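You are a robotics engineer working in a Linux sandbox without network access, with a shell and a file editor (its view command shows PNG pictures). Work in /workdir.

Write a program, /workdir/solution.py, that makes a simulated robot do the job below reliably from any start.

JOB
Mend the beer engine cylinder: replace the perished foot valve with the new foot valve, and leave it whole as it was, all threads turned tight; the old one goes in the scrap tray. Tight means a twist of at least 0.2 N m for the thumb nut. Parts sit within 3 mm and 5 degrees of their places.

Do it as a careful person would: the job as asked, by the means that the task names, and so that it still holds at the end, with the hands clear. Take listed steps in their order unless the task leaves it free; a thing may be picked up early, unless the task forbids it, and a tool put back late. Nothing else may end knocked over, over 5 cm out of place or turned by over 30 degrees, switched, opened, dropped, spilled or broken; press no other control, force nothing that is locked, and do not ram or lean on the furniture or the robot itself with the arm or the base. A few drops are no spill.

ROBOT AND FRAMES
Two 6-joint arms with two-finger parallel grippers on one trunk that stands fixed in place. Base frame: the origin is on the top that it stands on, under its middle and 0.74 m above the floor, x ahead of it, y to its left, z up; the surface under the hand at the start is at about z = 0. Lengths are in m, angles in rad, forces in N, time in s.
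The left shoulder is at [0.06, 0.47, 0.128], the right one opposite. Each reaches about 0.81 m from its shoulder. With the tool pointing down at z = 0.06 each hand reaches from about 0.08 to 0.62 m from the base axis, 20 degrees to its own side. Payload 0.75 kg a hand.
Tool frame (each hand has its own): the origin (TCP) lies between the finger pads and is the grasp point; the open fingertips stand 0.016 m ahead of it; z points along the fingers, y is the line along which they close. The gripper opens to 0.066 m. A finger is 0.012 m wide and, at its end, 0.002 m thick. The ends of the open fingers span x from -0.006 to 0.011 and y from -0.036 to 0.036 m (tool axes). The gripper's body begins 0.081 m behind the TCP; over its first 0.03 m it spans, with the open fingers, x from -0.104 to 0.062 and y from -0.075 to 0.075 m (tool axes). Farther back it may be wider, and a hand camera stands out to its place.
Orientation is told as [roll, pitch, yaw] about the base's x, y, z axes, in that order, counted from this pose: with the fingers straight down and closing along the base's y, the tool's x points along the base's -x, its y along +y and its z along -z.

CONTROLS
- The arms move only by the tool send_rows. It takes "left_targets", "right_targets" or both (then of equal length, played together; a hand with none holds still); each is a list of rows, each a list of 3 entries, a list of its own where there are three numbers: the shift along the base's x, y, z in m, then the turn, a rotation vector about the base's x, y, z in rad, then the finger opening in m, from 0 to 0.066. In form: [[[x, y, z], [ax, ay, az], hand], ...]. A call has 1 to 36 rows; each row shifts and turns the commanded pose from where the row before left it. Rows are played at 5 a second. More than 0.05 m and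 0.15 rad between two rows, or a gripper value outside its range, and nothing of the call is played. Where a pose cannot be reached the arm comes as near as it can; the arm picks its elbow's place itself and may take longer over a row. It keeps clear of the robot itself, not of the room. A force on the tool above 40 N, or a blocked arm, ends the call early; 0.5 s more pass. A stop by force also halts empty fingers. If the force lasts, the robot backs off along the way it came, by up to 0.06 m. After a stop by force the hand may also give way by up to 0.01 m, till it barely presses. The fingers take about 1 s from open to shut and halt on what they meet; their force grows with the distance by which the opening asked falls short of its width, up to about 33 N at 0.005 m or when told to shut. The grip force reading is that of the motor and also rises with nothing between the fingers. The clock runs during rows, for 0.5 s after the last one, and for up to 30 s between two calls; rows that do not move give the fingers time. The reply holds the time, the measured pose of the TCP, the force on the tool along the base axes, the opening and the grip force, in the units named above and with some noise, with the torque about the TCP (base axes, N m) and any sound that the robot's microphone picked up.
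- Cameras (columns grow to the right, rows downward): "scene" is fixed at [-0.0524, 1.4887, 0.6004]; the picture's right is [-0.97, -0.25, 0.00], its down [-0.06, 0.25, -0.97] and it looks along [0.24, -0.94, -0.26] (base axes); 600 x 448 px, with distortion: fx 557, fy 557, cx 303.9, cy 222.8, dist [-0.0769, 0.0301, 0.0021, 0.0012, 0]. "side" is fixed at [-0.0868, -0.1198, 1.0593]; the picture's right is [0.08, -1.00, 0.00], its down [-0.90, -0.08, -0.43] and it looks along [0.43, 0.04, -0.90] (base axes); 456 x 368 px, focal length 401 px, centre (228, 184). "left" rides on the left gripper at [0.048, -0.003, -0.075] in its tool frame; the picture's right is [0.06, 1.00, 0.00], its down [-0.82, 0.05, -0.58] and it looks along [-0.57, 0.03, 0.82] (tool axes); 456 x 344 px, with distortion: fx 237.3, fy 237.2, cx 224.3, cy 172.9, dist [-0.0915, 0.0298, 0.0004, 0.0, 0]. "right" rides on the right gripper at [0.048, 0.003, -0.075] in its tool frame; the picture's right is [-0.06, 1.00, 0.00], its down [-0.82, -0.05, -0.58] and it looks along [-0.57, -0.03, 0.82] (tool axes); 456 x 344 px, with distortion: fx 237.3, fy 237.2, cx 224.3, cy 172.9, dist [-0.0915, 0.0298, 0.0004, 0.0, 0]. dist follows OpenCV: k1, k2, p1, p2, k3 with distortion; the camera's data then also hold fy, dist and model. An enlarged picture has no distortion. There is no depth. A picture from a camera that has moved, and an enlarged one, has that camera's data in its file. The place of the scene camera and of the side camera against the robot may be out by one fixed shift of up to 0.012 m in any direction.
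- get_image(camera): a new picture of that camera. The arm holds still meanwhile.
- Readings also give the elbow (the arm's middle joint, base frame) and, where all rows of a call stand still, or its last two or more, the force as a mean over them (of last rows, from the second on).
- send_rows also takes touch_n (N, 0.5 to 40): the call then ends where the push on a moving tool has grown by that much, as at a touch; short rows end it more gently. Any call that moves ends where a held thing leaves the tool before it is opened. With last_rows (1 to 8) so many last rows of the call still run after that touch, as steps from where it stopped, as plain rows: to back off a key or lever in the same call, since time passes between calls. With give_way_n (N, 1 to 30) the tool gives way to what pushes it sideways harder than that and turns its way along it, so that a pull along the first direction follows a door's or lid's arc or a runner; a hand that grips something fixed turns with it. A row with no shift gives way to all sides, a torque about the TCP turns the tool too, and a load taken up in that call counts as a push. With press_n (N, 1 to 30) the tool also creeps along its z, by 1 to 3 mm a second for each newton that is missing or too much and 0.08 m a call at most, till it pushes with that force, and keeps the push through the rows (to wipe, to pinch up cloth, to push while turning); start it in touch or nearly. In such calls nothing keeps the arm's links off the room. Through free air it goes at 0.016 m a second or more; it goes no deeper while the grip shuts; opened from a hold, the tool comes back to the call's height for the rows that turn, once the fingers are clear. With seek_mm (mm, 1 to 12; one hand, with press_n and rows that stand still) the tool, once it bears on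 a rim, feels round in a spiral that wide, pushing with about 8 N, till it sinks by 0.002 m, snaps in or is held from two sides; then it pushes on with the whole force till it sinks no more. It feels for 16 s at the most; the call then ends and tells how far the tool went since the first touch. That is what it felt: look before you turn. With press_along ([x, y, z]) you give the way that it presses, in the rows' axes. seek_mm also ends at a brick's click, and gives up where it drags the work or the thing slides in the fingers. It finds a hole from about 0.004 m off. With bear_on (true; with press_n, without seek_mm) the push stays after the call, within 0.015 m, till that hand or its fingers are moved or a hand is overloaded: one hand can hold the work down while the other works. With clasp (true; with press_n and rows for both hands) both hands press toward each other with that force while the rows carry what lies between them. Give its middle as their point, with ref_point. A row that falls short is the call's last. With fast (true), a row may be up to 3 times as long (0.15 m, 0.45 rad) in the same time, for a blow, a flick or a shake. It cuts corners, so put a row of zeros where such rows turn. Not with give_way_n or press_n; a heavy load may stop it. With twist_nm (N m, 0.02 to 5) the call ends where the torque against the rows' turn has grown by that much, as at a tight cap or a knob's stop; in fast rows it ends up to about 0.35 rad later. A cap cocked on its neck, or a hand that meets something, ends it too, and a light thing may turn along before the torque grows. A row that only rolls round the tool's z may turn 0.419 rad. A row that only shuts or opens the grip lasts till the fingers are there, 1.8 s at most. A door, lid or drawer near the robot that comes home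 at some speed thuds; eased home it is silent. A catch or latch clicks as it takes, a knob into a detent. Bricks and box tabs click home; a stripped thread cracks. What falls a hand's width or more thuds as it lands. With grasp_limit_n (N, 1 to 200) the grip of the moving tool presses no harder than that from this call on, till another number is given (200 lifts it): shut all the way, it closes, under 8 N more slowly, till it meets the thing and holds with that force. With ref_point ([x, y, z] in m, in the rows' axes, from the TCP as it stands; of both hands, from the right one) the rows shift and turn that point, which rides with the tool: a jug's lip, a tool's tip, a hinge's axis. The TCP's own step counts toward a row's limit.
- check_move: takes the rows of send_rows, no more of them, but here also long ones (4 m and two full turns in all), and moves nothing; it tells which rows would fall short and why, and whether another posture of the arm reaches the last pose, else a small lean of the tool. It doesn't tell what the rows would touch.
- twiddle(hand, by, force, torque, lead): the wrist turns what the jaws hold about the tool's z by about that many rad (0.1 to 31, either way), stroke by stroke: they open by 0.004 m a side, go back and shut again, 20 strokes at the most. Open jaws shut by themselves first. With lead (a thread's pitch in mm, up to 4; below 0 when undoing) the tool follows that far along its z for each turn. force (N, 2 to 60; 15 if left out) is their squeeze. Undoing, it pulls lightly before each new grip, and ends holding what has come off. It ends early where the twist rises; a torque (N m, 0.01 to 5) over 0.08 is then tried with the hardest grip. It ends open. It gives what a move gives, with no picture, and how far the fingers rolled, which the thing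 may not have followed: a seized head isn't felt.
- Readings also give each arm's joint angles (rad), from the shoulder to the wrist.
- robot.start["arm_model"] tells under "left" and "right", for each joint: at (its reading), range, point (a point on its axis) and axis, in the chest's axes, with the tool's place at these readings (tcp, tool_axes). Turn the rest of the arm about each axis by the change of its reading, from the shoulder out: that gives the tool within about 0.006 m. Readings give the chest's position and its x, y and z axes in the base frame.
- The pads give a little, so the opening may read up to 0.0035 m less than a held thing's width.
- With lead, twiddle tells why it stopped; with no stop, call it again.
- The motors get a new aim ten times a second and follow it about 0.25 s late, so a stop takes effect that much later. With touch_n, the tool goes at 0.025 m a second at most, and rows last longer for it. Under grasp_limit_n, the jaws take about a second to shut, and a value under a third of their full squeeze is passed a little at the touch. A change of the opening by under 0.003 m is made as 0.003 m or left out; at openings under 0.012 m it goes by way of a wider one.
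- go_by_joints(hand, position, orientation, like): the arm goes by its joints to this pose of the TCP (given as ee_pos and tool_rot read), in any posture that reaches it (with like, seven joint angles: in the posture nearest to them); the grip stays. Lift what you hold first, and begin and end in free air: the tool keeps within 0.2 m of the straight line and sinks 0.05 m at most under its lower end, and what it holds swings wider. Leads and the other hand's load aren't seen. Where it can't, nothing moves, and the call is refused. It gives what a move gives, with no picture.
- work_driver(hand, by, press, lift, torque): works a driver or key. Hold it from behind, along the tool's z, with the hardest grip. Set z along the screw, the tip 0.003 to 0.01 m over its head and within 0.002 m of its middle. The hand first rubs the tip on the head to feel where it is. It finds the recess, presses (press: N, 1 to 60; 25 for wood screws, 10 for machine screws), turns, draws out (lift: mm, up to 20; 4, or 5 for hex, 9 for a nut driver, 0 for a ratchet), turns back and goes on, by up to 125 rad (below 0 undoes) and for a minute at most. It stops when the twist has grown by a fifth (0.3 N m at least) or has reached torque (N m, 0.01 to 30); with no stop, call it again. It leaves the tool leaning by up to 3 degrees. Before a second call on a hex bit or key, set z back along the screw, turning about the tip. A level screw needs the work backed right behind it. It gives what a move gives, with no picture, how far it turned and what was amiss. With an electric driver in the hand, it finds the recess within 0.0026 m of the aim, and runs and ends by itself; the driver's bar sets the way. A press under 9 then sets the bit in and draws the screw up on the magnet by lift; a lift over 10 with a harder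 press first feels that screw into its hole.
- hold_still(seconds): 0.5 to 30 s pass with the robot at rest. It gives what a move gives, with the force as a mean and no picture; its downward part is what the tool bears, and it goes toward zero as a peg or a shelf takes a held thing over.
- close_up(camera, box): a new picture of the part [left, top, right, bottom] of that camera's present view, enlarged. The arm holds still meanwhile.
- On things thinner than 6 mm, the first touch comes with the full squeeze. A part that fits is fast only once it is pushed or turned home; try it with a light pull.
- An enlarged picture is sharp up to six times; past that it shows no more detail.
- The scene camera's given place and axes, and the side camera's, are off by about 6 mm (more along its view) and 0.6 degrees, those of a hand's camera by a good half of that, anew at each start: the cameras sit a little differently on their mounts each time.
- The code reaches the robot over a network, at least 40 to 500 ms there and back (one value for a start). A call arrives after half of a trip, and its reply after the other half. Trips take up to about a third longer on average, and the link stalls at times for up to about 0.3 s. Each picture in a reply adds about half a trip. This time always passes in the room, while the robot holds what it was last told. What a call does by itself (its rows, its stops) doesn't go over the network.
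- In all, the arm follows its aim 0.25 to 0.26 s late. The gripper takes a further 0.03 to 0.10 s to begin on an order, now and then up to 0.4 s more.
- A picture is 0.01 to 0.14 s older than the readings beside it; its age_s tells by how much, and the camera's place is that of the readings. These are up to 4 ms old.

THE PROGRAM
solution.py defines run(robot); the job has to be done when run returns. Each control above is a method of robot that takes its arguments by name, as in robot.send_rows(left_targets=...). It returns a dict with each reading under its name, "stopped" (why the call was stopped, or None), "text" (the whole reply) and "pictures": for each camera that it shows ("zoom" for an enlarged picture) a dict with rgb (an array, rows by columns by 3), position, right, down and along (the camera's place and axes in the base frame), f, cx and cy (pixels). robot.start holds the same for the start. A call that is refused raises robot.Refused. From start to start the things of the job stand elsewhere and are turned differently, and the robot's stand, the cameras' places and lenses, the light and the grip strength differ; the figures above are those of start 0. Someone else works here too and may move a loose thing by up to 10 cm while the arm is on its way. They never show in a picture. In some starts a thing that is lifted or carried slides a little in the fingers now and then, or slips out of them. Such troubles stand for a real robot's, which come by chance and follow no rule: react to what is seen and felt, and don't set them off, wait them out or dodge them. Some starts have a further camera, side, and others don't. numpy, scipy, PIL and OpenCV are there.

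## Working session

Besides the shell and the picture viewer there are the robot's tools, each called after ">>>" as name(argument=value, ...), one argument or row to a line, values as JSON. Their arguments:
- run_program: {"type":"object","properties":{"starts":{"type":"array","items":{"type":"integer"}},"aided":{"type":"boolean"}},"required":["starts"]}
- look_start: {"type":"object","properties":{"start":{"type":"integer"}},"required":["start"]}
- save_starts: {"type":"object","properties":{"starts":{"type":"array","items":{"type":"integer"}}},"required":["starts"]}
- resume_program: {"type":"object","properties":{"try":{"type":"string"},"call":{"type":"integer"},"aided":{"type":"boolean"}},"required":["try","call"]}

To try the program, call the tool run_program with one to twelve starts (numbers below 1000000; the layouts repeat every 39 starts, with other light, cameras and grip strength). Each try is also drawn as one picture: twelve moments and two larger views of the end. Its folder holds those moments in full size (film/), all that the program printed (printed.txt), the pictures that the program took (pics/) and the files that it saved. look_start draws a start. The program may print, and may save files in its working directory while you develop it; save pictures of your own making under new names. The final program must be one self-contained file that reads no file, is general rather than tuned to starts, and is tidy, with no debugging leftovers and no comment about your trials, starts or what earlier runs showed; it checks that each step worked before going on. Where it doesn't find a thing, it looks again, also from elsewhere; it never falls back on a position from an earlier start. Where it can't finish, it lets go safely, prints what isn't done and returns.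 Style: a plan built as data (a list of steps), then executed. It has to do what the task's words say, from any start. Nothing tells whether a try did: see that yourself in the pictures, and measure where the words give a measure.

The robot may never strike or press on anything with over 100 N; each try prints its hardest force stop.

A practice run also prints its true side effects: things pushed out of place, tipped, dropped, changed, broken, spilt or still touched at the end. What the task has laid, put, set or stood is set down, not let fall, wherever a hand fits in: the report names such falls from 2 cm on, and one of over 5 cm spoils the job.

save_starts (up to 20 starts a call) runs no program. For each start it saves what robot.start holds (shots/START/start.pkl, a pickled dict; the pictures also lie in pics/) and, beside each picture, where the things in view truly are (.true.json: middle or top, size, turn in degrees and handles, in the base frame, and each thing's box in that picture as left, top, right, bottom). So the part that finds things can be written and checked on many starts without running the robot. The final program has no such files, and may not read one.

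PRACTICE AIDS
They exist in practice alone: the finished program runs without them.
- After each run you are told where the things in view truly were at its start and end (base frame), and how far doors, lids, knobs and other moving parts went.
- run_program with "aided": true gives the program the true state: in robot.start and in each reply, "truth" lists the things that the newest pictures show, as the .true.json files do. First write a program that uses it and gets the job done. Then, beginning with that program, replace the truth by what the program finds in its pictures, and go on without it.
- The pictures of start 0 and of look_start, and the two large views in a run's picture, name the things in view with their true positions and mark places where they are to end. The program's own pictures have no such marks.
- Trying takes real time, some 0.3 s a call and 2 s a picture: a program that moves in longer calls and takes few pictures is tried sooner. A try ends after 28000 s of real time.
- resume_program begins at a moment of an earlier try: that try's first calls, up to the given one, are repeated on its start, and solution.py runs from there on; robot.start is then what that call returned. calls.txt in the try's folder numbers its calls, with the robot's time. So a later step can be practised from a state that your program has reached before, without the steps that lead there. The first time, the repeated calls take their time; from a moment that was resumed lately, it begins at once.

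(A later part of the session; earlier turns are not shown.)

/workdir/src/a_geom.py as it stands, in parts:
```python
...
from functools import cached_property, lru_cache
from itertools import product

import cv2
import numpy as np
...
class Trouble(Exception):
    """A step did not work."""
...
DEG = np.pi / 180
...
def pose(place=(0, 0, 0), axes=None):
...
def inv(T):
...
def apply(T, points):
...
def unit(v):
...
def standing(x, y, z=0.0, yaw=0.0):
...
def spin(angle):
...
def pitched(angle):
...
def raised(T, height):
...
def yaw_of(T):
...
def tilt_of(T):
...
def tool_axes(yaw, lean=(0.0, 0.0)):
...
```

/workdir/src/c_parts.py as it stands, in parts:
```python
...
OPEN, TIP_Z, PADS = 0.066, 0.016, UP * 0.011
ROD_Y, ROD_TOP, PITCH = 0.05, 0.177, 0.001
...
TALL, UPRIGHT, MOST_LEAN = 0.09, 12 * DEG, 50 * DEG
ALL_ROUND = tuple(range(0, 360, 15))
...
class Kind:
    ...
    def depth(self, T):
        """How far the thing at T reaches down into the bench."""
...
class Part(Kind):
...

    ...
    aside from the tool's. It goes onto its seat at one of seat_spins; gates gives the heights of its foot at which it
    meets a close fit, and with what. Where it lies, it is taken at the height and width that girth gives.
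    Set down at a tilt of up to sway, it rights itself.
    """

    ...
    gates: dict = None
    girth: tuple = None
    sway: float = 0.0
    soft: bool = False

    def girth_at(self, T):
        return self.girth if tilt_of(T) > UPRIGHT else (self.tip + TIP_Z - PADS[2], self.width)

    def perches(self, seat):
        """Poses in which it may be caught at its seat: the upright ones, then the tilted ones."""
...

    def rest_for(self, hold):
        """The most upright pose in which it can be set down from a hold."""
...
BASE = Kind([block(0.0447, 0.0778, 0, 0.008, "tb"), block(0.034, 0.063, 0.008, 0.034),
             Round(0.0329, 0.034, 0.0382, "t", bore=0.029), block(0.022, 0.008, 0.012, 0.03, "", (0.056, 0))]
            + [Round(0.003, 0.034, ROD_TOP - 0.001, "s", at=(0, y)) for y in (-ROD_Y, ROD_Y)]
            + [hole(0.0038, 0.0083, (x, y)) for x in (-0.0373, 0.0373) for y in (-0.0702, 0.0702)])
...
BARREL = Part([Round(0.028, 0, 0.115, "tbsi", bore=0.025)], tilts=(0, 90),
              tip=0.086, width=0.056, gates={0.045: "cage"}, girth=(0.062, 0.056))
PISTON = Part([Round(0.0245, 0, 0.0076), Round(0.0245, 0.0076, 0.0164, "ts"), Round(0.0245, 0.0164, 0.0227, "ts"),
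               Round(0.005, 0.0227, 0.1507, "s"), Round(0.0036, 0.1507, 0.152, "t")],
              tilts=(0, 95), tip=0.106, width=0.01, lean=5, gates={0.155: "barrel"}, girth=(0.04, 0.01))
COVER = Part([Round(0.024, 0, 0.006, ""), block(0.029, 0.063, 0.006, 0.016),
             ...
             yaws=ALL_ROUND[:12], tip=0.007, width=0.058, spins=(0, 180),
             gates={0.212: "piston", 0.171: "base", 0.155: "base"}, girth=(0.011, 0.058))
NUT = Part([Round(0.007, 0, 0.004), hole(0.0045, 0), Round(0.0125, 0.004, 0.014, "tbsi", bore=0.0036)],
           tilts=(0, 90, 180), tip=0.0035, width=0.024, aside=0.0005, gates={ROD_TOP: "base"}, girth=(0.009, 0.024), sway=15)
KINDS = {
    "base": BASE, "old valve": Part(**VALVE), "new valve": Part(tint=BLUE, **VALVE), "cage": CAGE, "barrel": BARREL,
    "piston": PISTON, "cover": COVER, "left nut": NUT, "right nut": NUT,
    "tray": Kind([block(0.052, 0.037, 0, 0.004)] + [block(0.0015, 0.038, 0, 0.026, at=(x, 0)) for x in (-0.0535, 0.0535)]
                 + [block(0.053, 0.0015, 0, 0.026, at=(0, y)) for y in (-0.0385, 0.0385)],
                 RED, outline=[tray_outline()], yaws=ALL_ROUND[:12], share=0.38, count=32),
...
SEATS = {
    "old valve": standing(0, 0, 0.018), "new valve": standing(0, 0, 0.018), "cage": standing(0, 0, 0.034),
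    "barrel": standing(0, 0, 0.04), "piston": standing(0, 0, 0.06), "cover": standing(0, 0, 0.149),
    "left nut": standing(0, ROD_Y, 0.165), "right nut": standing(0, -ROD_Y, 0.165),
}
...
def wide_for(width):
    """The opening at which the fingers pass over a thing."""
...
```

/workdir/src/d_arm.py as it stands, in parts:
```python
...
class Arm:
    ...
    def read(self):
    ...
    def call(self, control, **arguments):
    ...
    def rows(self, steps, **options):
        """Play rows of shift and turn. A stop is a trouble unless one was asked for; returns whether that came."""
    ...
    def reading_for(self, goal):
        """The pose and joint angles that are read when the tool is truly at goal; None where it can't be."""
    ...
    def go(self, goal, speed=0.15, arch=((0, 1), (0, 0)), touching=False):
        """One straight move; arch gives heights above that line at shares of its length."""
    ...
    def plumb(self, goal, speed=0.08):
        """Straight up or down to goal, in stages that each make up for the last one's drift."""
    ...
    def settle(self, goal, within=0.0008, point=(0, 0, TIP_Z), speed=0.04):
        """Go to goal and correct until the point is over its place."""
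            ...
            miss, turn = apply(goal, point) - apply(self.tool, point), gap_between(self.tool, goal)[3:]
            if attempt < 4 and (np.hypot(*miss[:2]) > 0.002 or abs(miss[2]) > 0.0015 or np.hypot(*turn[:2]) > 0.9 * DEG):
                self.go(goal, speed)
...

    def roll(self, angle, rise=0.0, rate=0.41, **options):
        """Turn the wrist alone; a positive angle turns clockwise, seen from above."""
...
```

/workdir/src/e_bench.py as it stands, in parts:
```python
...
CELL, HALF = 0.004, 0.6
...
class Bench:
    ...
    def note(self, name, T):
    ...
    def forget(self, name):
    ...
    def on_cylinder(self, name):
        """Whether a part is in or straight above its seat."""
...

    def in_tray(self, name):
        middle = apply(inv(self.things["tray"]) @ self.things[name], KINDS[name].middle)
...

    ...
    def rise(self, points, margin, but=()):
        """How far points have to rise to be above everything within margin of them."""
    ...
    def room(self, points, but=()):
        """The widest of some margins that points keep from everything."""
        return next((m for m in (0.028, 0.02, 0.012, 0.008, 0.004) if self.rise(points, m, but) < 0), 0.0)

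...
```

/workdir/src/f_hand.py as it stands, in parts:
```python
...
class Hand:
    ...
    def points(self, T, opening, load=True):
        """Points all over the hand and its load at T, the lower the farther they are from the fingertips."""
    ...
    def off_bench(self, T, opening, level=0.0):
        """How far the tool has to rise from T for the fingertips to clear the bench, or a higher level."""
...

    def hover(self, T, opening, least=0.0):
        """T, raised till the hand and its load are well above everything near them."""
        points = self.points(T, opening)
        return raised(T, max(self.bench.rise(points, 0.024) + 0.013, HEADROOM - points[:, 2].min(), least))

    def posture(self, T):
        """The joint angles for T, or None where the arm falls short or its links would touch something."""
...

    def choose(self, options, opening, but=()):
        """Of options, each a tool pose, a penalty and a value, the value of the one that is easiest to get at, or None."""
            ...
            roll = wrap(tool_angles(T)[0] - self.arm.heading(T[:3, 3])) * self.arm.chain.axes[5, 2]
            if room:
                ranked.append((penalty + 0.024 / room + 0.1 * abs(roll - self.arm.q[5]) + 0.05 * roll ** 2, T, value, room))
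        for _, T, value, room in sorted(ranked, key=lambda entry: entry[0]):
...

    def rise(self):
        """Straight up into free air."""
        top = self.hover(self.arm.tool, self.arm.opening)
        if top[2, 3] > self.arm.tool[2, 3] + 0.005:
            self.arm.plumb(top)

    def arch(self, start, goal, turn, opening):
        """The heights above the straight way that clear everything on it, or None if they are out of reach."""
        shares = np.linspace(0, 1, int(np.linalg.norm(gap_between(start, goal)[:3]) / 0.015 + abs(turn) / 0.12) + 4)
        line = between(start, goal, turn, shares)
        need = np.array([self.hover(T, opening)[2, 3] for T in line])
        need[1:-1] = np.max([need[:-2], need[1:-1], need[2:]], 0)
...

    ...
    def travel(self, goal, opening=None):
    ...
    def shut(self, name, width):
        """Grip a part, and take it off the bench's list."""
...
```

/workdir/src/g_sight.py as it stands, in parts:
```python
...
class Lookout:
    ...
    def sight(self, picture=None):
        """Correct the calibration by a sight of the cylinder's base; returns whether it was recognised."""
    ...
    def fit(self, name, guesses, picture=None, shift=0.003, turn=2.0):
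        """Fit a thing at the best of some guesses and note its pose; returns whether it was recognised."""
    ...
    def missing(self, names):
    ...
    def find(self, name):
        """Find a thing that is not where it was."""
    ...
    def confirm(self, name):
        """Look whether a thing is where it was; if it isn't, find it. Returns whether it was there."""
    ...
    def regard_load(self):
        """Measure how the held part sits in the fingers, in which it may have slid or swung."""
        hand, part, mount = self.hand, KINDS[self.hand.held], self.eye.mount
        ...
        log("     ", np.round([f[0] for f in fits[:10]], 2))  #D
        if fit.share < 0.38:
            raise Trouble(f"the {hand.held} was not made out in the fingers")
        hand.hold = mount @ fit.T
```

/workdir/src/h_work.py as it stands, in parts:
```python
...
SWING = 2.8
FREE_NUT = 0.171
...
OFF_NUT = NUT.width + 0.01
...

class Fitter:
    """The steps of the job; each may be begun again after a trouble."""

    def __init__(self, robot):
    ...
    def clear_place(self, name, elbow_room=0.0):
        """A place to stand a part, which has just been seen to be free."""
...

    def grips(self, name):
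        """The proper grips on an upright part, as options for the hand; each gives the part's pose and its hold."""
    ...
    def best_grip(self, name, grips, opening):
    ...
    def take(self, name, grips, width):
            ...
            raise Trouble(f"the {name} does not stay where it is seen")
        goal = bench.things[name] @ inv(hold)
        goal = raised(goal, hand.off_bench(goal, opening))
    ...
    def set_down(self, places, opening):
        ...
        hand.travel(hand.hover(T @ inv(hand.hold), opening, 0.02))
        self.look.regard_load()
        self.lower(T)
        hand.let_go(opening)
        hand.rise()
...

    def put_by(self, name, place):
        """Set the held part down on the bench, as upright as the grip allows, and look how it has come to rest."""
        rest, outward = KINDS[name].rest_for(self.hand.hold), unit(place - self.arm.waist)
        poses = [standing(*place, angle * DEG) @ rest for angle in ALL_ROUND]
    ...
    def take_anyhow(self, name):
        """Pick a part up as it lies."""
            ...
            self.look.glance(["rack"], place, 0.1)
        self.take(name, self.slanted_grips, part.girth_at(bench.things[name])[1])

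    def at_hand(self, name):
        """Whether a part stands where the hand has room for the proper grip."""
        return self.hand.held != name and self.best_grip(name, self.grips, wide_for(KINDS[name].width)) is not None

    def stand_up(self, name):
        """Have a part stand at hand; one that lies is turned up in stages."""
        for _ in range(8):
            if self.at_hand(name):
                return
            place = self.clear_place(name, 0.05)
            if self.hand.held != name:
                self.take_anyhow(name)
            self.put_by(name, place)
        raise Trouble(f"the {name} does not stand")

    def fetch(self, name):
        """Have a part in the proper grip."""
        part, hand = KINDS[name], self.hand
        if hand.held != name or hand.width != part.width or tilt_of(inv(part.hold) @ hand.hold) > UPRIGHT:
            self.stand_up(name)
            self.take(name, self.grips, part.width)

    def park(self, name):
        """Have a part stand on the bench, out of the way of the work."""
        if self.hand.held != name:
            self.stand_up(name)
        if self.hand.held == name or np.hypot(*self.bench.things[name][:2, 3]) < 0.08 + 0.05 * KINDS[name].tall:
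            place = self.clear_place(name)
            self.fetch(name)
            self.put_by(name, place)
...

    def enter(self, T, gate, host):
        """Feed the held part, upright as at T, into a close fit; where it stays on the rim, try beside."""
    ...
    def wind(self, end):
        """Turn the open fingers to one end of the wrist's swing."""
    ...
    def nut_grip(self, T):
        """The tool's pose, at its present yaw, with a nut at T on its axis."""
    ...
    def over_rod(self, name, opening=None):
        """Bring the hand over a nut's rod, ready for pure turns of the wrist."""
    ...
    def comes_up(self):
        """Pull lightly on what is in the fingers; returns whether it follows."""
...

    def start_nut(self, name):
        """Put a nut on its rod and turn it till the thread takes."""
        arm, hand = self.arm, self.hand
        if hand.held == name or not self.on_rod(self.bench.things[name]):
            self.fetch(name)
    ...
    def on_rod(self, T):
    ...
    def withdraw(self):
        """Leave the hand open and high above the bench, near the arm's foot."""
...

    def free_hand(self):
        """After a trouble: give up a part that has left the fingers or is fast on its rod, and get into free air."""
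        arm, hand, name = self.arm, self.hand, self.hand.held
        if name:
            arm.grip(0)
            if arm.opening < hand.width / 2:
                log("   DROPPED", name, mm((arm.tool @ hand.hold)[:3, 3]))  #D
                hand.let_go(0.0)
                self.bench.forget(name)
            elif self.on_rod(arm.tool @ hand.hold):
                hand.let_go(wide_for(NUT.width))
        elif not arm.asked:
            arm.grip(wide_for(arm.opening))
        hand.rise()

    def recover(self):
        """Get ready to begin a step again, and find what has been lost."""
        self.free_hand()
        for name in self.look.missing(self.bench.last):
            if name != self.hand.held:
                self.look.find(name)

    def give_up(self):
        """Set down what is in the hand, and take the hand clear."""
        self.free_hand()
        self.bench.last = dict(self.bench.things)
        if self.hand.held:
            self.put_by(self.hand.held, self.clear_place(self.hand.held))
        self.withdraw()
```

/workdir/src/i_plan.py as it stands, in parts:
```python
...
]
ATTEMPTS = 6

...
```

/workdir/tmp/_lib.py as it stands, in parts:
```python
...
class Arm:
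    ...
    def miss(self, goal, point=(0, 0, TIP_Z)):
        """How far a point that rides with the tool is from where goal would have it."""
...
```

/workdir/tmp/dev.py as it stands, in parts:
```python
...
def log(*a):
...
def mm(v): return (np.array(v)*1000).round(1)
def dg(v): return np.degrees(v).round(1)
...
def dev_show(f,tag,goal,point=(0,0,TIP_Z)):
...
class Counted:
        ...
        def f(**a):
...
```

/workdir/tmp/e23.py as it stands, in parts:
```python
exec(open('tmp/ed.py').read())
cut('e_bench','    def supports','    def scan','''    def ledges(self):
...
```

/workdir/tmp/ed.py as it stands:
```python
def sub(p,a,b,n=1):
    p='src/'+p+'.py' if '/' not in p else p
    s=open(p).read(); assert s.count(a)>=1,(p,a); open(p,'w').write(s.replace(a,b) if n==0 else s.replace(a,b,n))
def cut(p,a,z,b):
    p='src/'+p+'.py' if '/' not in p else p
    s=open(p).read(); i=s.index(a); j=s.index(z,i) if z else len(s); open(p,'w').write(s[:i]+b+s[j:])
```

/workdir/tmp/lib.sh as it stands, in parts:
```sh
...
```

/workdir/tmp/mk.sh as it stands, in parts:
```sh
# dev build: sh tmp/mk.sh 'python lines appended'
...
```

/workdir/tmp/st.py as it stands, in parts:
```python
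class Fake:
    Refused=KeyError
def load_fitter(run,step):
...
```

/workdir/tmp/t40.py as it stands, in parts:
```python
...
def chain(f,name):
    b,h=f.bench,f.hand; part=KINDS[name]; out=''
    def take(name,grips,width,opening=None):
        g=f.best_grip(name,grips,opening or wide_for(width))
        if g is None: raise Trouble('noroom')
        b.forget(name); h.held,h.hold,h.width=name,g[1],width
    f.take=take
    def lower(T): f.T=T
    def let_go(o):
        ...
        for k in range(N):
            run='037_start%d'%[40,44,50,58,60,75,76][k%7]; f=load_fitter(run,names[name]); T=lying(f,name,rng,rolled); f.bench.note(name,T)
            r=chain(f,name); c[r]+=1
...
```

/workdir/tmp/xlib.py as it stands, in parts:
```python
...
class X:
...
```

```bash
cd /workdir; cp -r src old/src_037; cat > tmp/e30.py <<'EOF'
exec(open('tmp/ed.py').read())
sub('c_parts','''meets a close fit, and with what. Where it lies, it is taken at the height and width that girth gives.
    Set down at a tilt of up to sway, it rights itself.''','''meets a close fit, and with what. Where it lies, it is taken at the height and width that girth gives, and it may
    be taken by a round knob. Set down at a tilt of up to sway, it rights itself.''')
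sub('c_parts','''    girth: tuple = None
''','''    girth: tuple = None
    knob: tuple = None
''')
cut('c_parts','    def girth_at(self, T):','    def perches','''    def spans(self, T):
        """The ways to pinch it where it is at T, the best first: each is a width, and frames whose y runs across it."""
        height, width = self.girth if tilt_of(T) > UPRIGHT else (self.tip + TIP_Z - PADS[2], self.width)
        lying = np.sin(tilt_of(T)) > 0.25 and self.spins is ALL_ROUND
        angles = np.arctan2(T[2, 1], T[2, 0]) / DEG + np.arange(-36, 37, 18) if lying else np.add(self.spins, self.yaw) % 180
        spans = [(width, [standing(0, 0, height, angle * DEG) for angle in np.unique(angles)])]
        if self.knob:
            spans.append((self.knob[1], [standing(0, 0, self.knob[0], angle * DEG) for angle in ALL_ROUND[:12]]))
        if lying and not self.tall:
            level = inv(T) @ standing(*apply(T, self.middle), np.arctan2(-T[0, 2], T[1, 2]))
            spans.append((np.ptp(self.skin @ level[:3, 1]), [level @ spin(angle * DEG) for angle in (-20, 0, 20)]))
        return spans

''')
sub('c_parts','tilts=(0, 95), tip=0.106, width=0.01, lean=5, gates={0.155: "barrel"}, girth=(0.04, 0.01))','tilts=(0, 98), tip=0.106, width=0.01, lean=5, gates={0.155: "barrel"}, girth=(0.04, 0.01), sway=12)')
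sub('c_parts','girth=(0.062, 0.056))','girth=(0.062, 0.056), sway=5)')
sub('c_parts','girth=(0.011, 0.058))','girth=(0.011, 0.058), knob=(0.027, 0.025))')
cut('h_work','    def grips(self, name):','        goal = bench.things[name] @ inv(hold)','''    def best_grip(self, name, grips):
        """Of grips with one opening, each with its penalty, the one that is easiest to get at, or None."""
        bench = self.bench
        beside = [other for other in bench.things if other == name or bench.on_cylinder(name) and bench.on_cylinder(other)]
        options = [(grip.place @ inv(grip.hold), penalty, grip) for grip, penalty in grips]
        return self.hand.choose(options, grips[0][0].opening, beside) if grips else None

    def proper_grip(self, name):
        """The grip on an upright part with which it can be seated, or None."""
        part, T = KINDS[name], self.bench.things[name]
        if tilt_of(T) > UPRIGHT:
            return None
        seated = self.bench.on_cylinder(name)
        poses = [standing(*T[:3, 3], angle * DEG + (0 if seated else yaw_of(T)))
                 for angle in (part.seat_spins if seated else part.spins)]
        return self.best_grip(name, [(Grip(T, part.hold, part.width, wide_for(part.width)), 0.6 * (seated and k > 0))
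                                     for k, T in enumerate(poses)])

    def slanted_grips(self, name, width, frames, opening):
        """Grips across a part in any pose, with penalties; the best let it be set down the most upright."""
        hand, part, T = self.hand, KINDS[name], self.bench.things[name]
        level, grips = 0.002 - part.depth(T) if part.depth(T) < -0.002 else 0.0, []
        for frame, slant, flip in product(frames, np.arange(0, 360, 6) * DEG, (0, np.pi)):
            tool = T @ frame @ pitched(slant) @ pose(axes=tool_axes(flip)) @ pose(-PADS - (0.003, 0, 0))
            if tilt_of(tool) > np.pi - MOST_LEAN and (lift := hand.off_bench(tool, opening, level)) < 0.004:
                for lift in (lift, 0.005):
                    hold = inv(raised(tool, lift)) @ T
                    rest = part.rest_for(hold)
                    lean = np.pi - min(tilt_of(tool), tilt_of(rest @ inv(hold)))
                    if lean < MOST_LEAN + DEG and hand.off_bench(rest @ inv(hold), opening) < 0.006:
                        penalty = 2 * lean + 3 * tilt_of(rest) + 3 * abs(tool[2, 1]) + 2 * abs(hold[1, 2]) + 300 * lift
                        grips.append((Grip(T, hold, width, opening), penalty))
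        return grips

    def any_grip(self, name):
        """A grip on a part as it lies, or None; where there is little room, the fingers open no wider than they must."""
        spans = KINDS[name].spans(self.bench.things[name])
        for wide, (width, frames) in product((True, False), spans):
            opening = wide_for(width) if wide else min(width + 0.008, OPEN)
            if grip := self.best_grip(name, self.slanted_grips(name, width, frames, opening)):
                return grip
        return None

    def take(self, name, grip_for):
        """Grip a part and lift it clear; grip_for gives the way to do so from where it is."""
        arm, bench, hand, look = self.arm, self.bench, self.hand, self.look
        for _ in range(4):
            grip = grip_for(name)
            if grip is None:
                raise Trouble(f"the hand has no room at the {name}")
            T, hold, width, opening = grip
            bench.note(name, T)
            hand.travel(hand.hover(T @ inv(hold), wide_for(width), 0.02), wide_for(width))
            if bench.on_cylinder(name):
                look.sight()
            if look.confirm(name):
                break
        else:
            raise Trouble(f"the {name} does not stay where it is seen")
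        arm.asked = opening
''')
sub('h_work','self.take(name, self.slanted_grips, part.girth_at(bench.things[name])[1])','self.take(name, self.any_grip)')
sub('h_work','self.best_grip(name, self.grips, wide_for(KINDS[name].width)) is not None','self.proper_grip(name) is not None')
sub('h_work','self.take(name, self.grips, part.width)','self.take(name, self.proper_grip)')
sub('h_work','''

class Fitter:''','''

class Grip(NamedTuple):
    """A way to take a part: its pose on the bench and in the tool, its width there, and the opening to come with."""

    place: np.ndarray
    hold: np.ndarray
    width: float
    opening: float


class Fitter:''')
sub('a_geom','from itertools import product\n','from itertools import product\nfrom typing import NamedTuple\n')
sub('d_arm','''            if attempt < 4 and (np.hypot(*miss[:2]) > 0.002 or abs(miss[2]) > 0.0015 or np.hypot(*turn[:2]) > 0.9 * DEG):''',
'''            if abs(miss[2]) > 0.0015 or attempt < 4 and (np.hypot(*miss[:2]) > 0.002 or np.hypot(*turn[:2]) > 0.9 * DEG):''')
sub('tmp/t40.py','''    def take(name,grips,width,opening=None):
        g=f.best_grip(name,grips,opening or wide_for(width))
        if g is None: raise Trouble('noroom')
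        b.forget(name); h.held,h.hold,h.width=name,g[1],width''','''    def take(name,gf):
        g=gf(name)
        if g is None: raise Trouble('noroom')
        b.forget(name); h.held,h.hold,h.width=name,g.hold,g.width''')
EOF
python3 tmp/e30.py; export V=1 OMP_NUM_THREADS=1; (sh tmp/lib.sh tmp/t40.py 42 "right nut" cover > tmp/o1 2>&1 & sh tmp/lib.sh tmp/t40.py 21 piston barrel cage "new valve" > tmp/o2 2>&1; wait); cat tmp/o1 tmp/o2
```

```text
right nut 0 {'ok0': 10, 'ok1': 13, 'ok2': 18, 'ok3': 1} 25s []
right nut 1 {'noroom @0': 8, 'ok0': 2, 'ok1': 15, 'ok2': 13, 'ok3': 4} 43s [('58', -8, -91, 0, 0, 0.48), ('60', 65, -60, 90, -55, 0.46), ('76', -12, -91, 180, 27, 0.44), ('75', -35, -159, 90, 135, 0.49), ('50', -203, -225, 90, -39, 0.48)]
cover 0 {'ok0': 37, 'ok1': 5} 6s []
cover 1 {'ok0': 36, 'ok1': 6} 7s []
piston 0 {'ok0': 10, 'ok1': 8, 'ok2': 3} 7s []
piston 1 {'ok0': 9, 'ok1': 8, 'ok2': 4} 8s []
barrel 0 {'ok0': 15, 'ok1': 4, 'ok2': 2} 4s []
barrel 1 {'ok0': 11, 'ok1': 6, 'ok2': 4} 7s []
cage 0 {'ok0': 4, 'ok1': 5, 'ok2': 12} 16s []
cage 1 {'noroom @0': 1, 'ok0': 4, 'ok1': 2, 'ok2': 14} 19s [('75', 66, 76, 180, 82, 0.35)]
new valve 0 {'ok0': 1, 'ok1': 5, 'ok2': 12, 'ok3': 3} 17s []
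new valve 1 {'noroom @0': 2, 'ok0': 2, 'ok1': 3, 'ok2': 13, 'ok3': 1} 17s [('44', 113, 8, 57, -1, 0.46), ('50', 102, 63, 90, 31, 0.42)]
```

```bash
cd /workdir; cat > tmp/t41.py <<'EOF'
s=open('/workdir/tmp/t40.py').read(); exec(s[:s.index('N=int')])
for name in ['right nut']:
    rng=np.random.default_rng(1)
    for k in range(70):
        run='037_start%d'%[40,44,50,58,60,75,76][k%7]; f=load_fitter(run,names[name]); T=lying(f,name,rng,1); f.bench.note(name,T)
        if f.at_hand(name) or f.any_grip(name): continue
        c=collections.Counter(); h=f.hand
        for w,fr in KINDS[name].spans(T):
            for g,p in f.slanted_grips(name,w,fr,w+0.008):
                t=T@inv(g.hold); P=h.points(t,g.opening,False)
                if f.arm.reading_for(t)[1] is None: c['reach']+=1
                elif not f.bench.room(P,[name]): c['room0 ok' if f.bench.rise(P,0.0,[name])<0 else 'room']+=1
                elif h.posture(t) is None: c['links']+=1
                elif f.arm.reading_for(h.hover(t,g.opening,0.02))[1] is None: c['hover reach']+=1
                else: c['hover links']+=1
        print(run,mm(apply(T,KINDS[name].middle)),dg(tilt_of(T)),round(np.linalg.norm(T[:3,3]-f.arm.waist),2),dict(c))
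EOF
OMP_NUM_THREADS=1 sh tmp/lib.sh tmp/t41.py
```

```text
037_start60 [122.  185.5  12.5] 90.0 0.38 {'room': 398, 'reach': 27, 'room0 ok': 19}
037_start40 [60.4 31.1  7.1] 180.0 0.29 {'room': 509, 'reach': 19}
037_start50 [-155.8  196.    12.5] 90.0 0.14 {'room': 288, 'room0 ok': 24, 'reach': 132}
037_start40 [ 58.6 -22.5   7. ] 0.0 0.33 {'room': 765, 'reach': 51}
037_start50 [57.2 25.  12.5] 90.0 0.4 {'room': 419, 'room0 ok': 23, 'reach': 2}
037_start75 [ 59.4 -40.8   7.1] 180.0 0.42 {'room': 506, 'room0 ok': 5, 'hover reach': 1, 'reach': 16}
037_start40 [-211.9  119.9   12.5] 90.0 0.12 {'room': 284, 'room0 ok': 2, 'reach': 158}
037_start58 [  5.2 -91.3   7. ] 0.0 0.49 {'room': 694, 'reach': 122}
037_start44 [-242.9 -135.7   12.5] 90.0 0.41 {'reach': 2, 'room': 442}
037_start50 [ 25.3 -90.7   7.1] 180.0 0.46 {'room': 487, 'reach': 26, 'room0 ok': 12, 'hover reach': 3}
```

```bash
cd /workdir; cat > tmp/e31.py <<'EOF'
exec(open('tmp/ed.py').read())
sub('h_work','penalty = 2 * lean + 3 * tilt_of(rest) + 3 * abs(tool[2, 1]) + 2 * abs(hold[1, 2]) + 300 * lift\n',
 'askew = abs(tool[2, 1]) + abs(hold[1, 2]) * np.hypot(*hold[1, :2])\n')
sub('h_work','grips.append((Grip(T, hold, width, opening), penalty))','grips.append((Grip(T, hold, width, opening), 2 * lean + 3 * tilt_of(rest) + 3 * askew + 300 * lift))')
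sub('e_bench','(0.028, 0.02, 0.012, 0.008, 0.004)','(0.028, 0.02, 0.012, 0.008, CELL, CELL / 4)')
sub('f_hand','def choose(self, options, opening, but=()):','def choose(self, options, opening, but=(), least=CELL):')
sub('f_hand','            if room:\n','            if room >= least:\n')
sub('h_work','def best_grip(self, name, grips):','def best_grip(self, name, grips, least=CELL):')
sub('h_work','grips[0][0].opening, beside)','grips[0][0].opening, beside, least)')
sub('h_work','''            opening = wide_for(width) if wide else min(width + 0.008, OPEN)
            if grip := self.best_grip(name, self.slanted_grips(name, width, frames, opening)):''','''            opening, least = (wide_for(width), CELL) if wide else (min(width + 0.008, OPEN), CELL / 4)
            if grip := self.best_grip(name, self.slanted_grips(name, width, frames, opening), least):''')
sub('f_hand','def hover(self, T, opening, least=0.0):','def hover(self, T, opening, least=0.0, but=()):')
sub('f_hand','self.bench.rise(points, 0.024) + 0.013','self.bench.rise(points, 0.024, but) + 0.013')
cut('f_hand','    def rise(self):','    def arch(','''    def rise(self):
        """Straight up into free air, and away from the mast, which is too tall to get over."""
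        arm = self.arm
        top = self.hover(arm.tool, arm.opening, but=("mast",))
        if top[2, 3] > arm.tool[2, 3] + 0.005:
            arm.plumb(top)
        if self.hover(top, OPEN)[2, 3] > 0.5 > top[2, 3]:
            away = unit((top - self.bench.things["mast"])[:3, 3] * (1, 1, 0))
            arm.go(self.hover(pose(0.04 * away) @ top, arm.opening, but=("mast",)))

''')
sub('g_sight','"""Measure how the held part sits in the fingers, in which it may have slid or swung."""','"""Measure how the held part sits in the fingers, in which it may have slid or swung; returns whether that is seen."""')
sub('g_sight','''        if fit.share < 0.38:
            raise Trouble(f"the {hand.held} was not made out in the fingers")
        hand.hold = mount @ fit.T
''','''        if fit.share > 0.38:
            hand.hold = mount @ fit.T
        return fit.share > 0.38
''')
sub('h_work','''        self.look.regard_load()
        self.lower(T)
        hand.let_go(opening)''','''        hold = hand.hold
        if self.look.regard_load() and tilt_of(inv(hold) @ hand.hold) > 8 * DEG:
            raise Trouble(f"the {name} has swung in the fingers")
        self.lower(T)
        hand.let_go(opening)''')
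sub('h_work','''    def put_by(self, name, place):
        """Set the held part down on the bench, as upright as the grip allows, and look how it has come to rest."""
''','''    def put_by(self, place):
        """Set the held part down on the bench, as upright as the grip allows, and look how it has come to rest."""
        name = self.hand.held
''')
cut('h_work','    def at_hand(self, name):','    def in_tray(','''    def stand_up(self, name):
        """Have a part stand where the hand has room for the proper grip; one that lies is turned up in stages."""
        for _ in range(8):
            if self.proper_grip(name):
                return
            place = self.clear_place(name, 0.05)
            self.take_anyhow(name)
            self.put_by(place)
        raise Trouble(f"the {name} does not stand")

    def fetch(self, name):
        """Take a part in the proper grip."""
        self.stand_up(name)
        self.take(name, self.proper_grip)

    def park(self, name):
        """Have a part stand on the bench, out of the way of the work."""
        self.stand_up(name)
        if np.hypot(*self.bench.things[name][:2, 3]) < 0.08 + 0.05 * KINDS[name].tall:
            place = self.clear_place(name)
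            self.fetch(name)
            self.put_by(place)

''')
sub('h_work','''        if self.at_hand(name):
            self.fetch(name)
        elif hand.held != name:
''','''        if self.proper_grip(name):
            self.fetch(name)
        else:
''')
sub('h_work','''    def enter(self, T, gate, host):''','''    def check_load(self):
        if not self.look.regard_load():
            raise Trouble(f"the {self.hand.held} was not made out in the fingers")

    def enter(self, T, gate, host):''')
sub('h_work','''        self.look.regard_load()
        for gate, host''','''        self.check_load()
        for gate, host''')
sub('h_work','''            self.look.regard_load()
            T = standing(*SEATS''','''            self.check_load()
            T = standing(*SEATS''')
cut('h_work','''        place = self.clear_place(name)
        if hand.held != name and bench.on_cylinder(name):''','    def start_nut(','''        if not bench.on_cylinder(name):
            return self.park(name)
        place = self.clear_place(name)
        self.over_rod(name, OFF_NUT)
        look.sight()
        look.landmark = BASE.solids
        look.confirm(name)
        for _ in range(14):
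            self.wind(-SWING)
            T = bench.things[name]
            arm.settle(self.nut_grip(T), 0.001, speed=0.05)
            hand.shut(name, NUT.width)
            arm.roll(-2 * SWING, 0.0015)
            dev_show(self, "stroke", self.nut_grip(T))  #D
            if T[2, 3] > FREE_NUT - 0.0015 and self.comes_up():
                return self.put_by(place)
            hand.let_go(OFF_NUT)
            bench.note(name, raised(T, min(PITCH * SWING / np.pi, FREE_NUT - T[2, 3])))
        raise Trouble(f"the {name} does not come off")

''')
sub('h_work','if hand.held == name or not self.on_rod(self.bench.things[name]):','if not self.on_rod(self.bench.things[name]):')
cut('h_work','    def free_hand(self):',None,'''    def free_hand(self):
        """After a trouble: give up a part that has left the fingers or is fast on its rod, and set any other down."""
        arm, hand, name = self.arm, self.hand, self.hand.held
        if name:
            arm.grip(0)
            if arm.opening < hand.width / 2:
                log("   DROPPED", name, mm((arm.tool @ hand.hold)[:3, 3]))  #D
                hand.let_go(0.0)
                self.bench.forget(name)
            elif self.on_rod(arm.tool @ hand.hold):
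                hand.let_go(wide_for(NUT.width))
        elif not arm.asked:
            arm.grip(min(arm.opening + 0.012, OPEN))
        hand.rise()
        if hand.held:
            self.put_by(self.clear_place(name, 0.05))

    def recover(self):
        """Get ready to begin a step again, and find what has been lost."""
        self.free_hand()
        for name in self.look.missing(self.bench.last):
            self.look.find(name)

    def give_up(self):
        """Set down what is in the hand, search no more, and take the hand clear."""
        self.bench.last = dict(self.bench.things)
        self.free_hand()
        self.withdraw()


''')
sub('i_plan','ATTEMPTS = 6','ATTEMPTS = 8')
sub('tmp/t41.py','f.at_hand(','f.proper_grip(')
EOF
python3 tmp/e31.py; cat > tmp/drop.py <<'EOF'
def arm_drops(f):
    rng=np.random.default_rng(int(abs(sum(DEV['start']['left_ee_pos']))*1e4)+SEED)
    todo={int(k):round(rng.uniform(0.15,0.95),2) for k in rng.choice(POOL,NDROPS,replace=False)}; log('START',todo); print('drops',todo); rows=f.arm.rows
    def dropping(steps,**o):
        if DEV['step'] in todo and f.hand.held and len(steps)>4 and any(x.name=='reach' for x in traceback.extract_stack()):
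            n=max(1,int(len(steps)*todo.pop(DEV['step']))); a=f.arm; w=min(a.opening+0.012,OPEN)
            a.call('send_rows',left_targets=[[s[:3].tolist(),s[3:].tolist(),0.0 if i<n else w] for i,s in enumerate((steps+[np.zeros(6)]*3)[:n+3])])
            a.grip(0); log('INJECTED DROP',f.hand.held); raise Trouble('injected drop')
        return rows(steps,**o)
    f.arm.rows=dropping
_dev_step=dev_step
def dev_step(f,number,purpose):
    if 'step' not in DEV: arm_drops(f)
    DEV['step']=number
    return _dev_step(f,number,purpose)
EOF
export V=1 OMP_NUM_THREADS=1; (sh tmp/lib.sh tmp/t40.py 28 "right nut" cover > tmp/o1 2>&1 & sh tmp/lib.sh tmp/t40.py 14 piston barrel cage "new valve" > tmp/o2 2>&1; wait); cat tmp/o1 tmp/o2; grep -n "at_hand\|girth_at\|put_by" src/*.py; sh tmp/mk.sh 'LAST=9; SEED=0; POOL=[4,5,6,7,8]; NDROPS=2' tmp/drop.py
```

```text
right nut 0 {'ok0': 5, 'ok1': 7, 'ok2': 16} 19s []
right nut 1 {'noroom @0': 2, 'ok1': 11, 'ok2': 10, 'ok3': 5} 35s [('50', 100, -92, 90, 46, 0.51), ('50', -203, -225, 90, -39, 0.48)]
cover 0 {'ok0': 24, 'ok1': 4} 5s []
cover 1 {'ok0': 23, 'ok1': 5} 5s []
piston 0 {'ok0': 5, 'ok1': 7, 'ok2': 2} 6s []
piston 1 {'ok0': 6, 'ok1': 7, 'ok2': 1} 5s []
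barrel 0 {'ok0': 10, 'ok1': 2, 'ok2': 2} 3s []
barrel 1 {'ok0': 8, 'ok1': 5, 'ok2': 1} 4s []
cage 0 {'ok0': 2, 'ok1': 3, 'ok2': 9} 12s []
cage 1 {'ok0': 2, 'ok1': 1, 'ok2': 11} 14s []
new valve 0 {'ok0': 1, 'ok1': 3, 'ok2': 9, 'ok3': 1} 11s []
new valve 1 {'ok1': 6, 'ok2': 7, 'ok3': 1} 13s []
src/h_work.py:164:    def put_by(self, place):
src/h_work.py:187:            self.put_by(place)
src/h_work.py:201:            self.put_by(place)
src/h_work.py:332:                return self.put_by(place)
src/h_work.py:430:            self.put_by(self.clear_place(name, 0.05))
```

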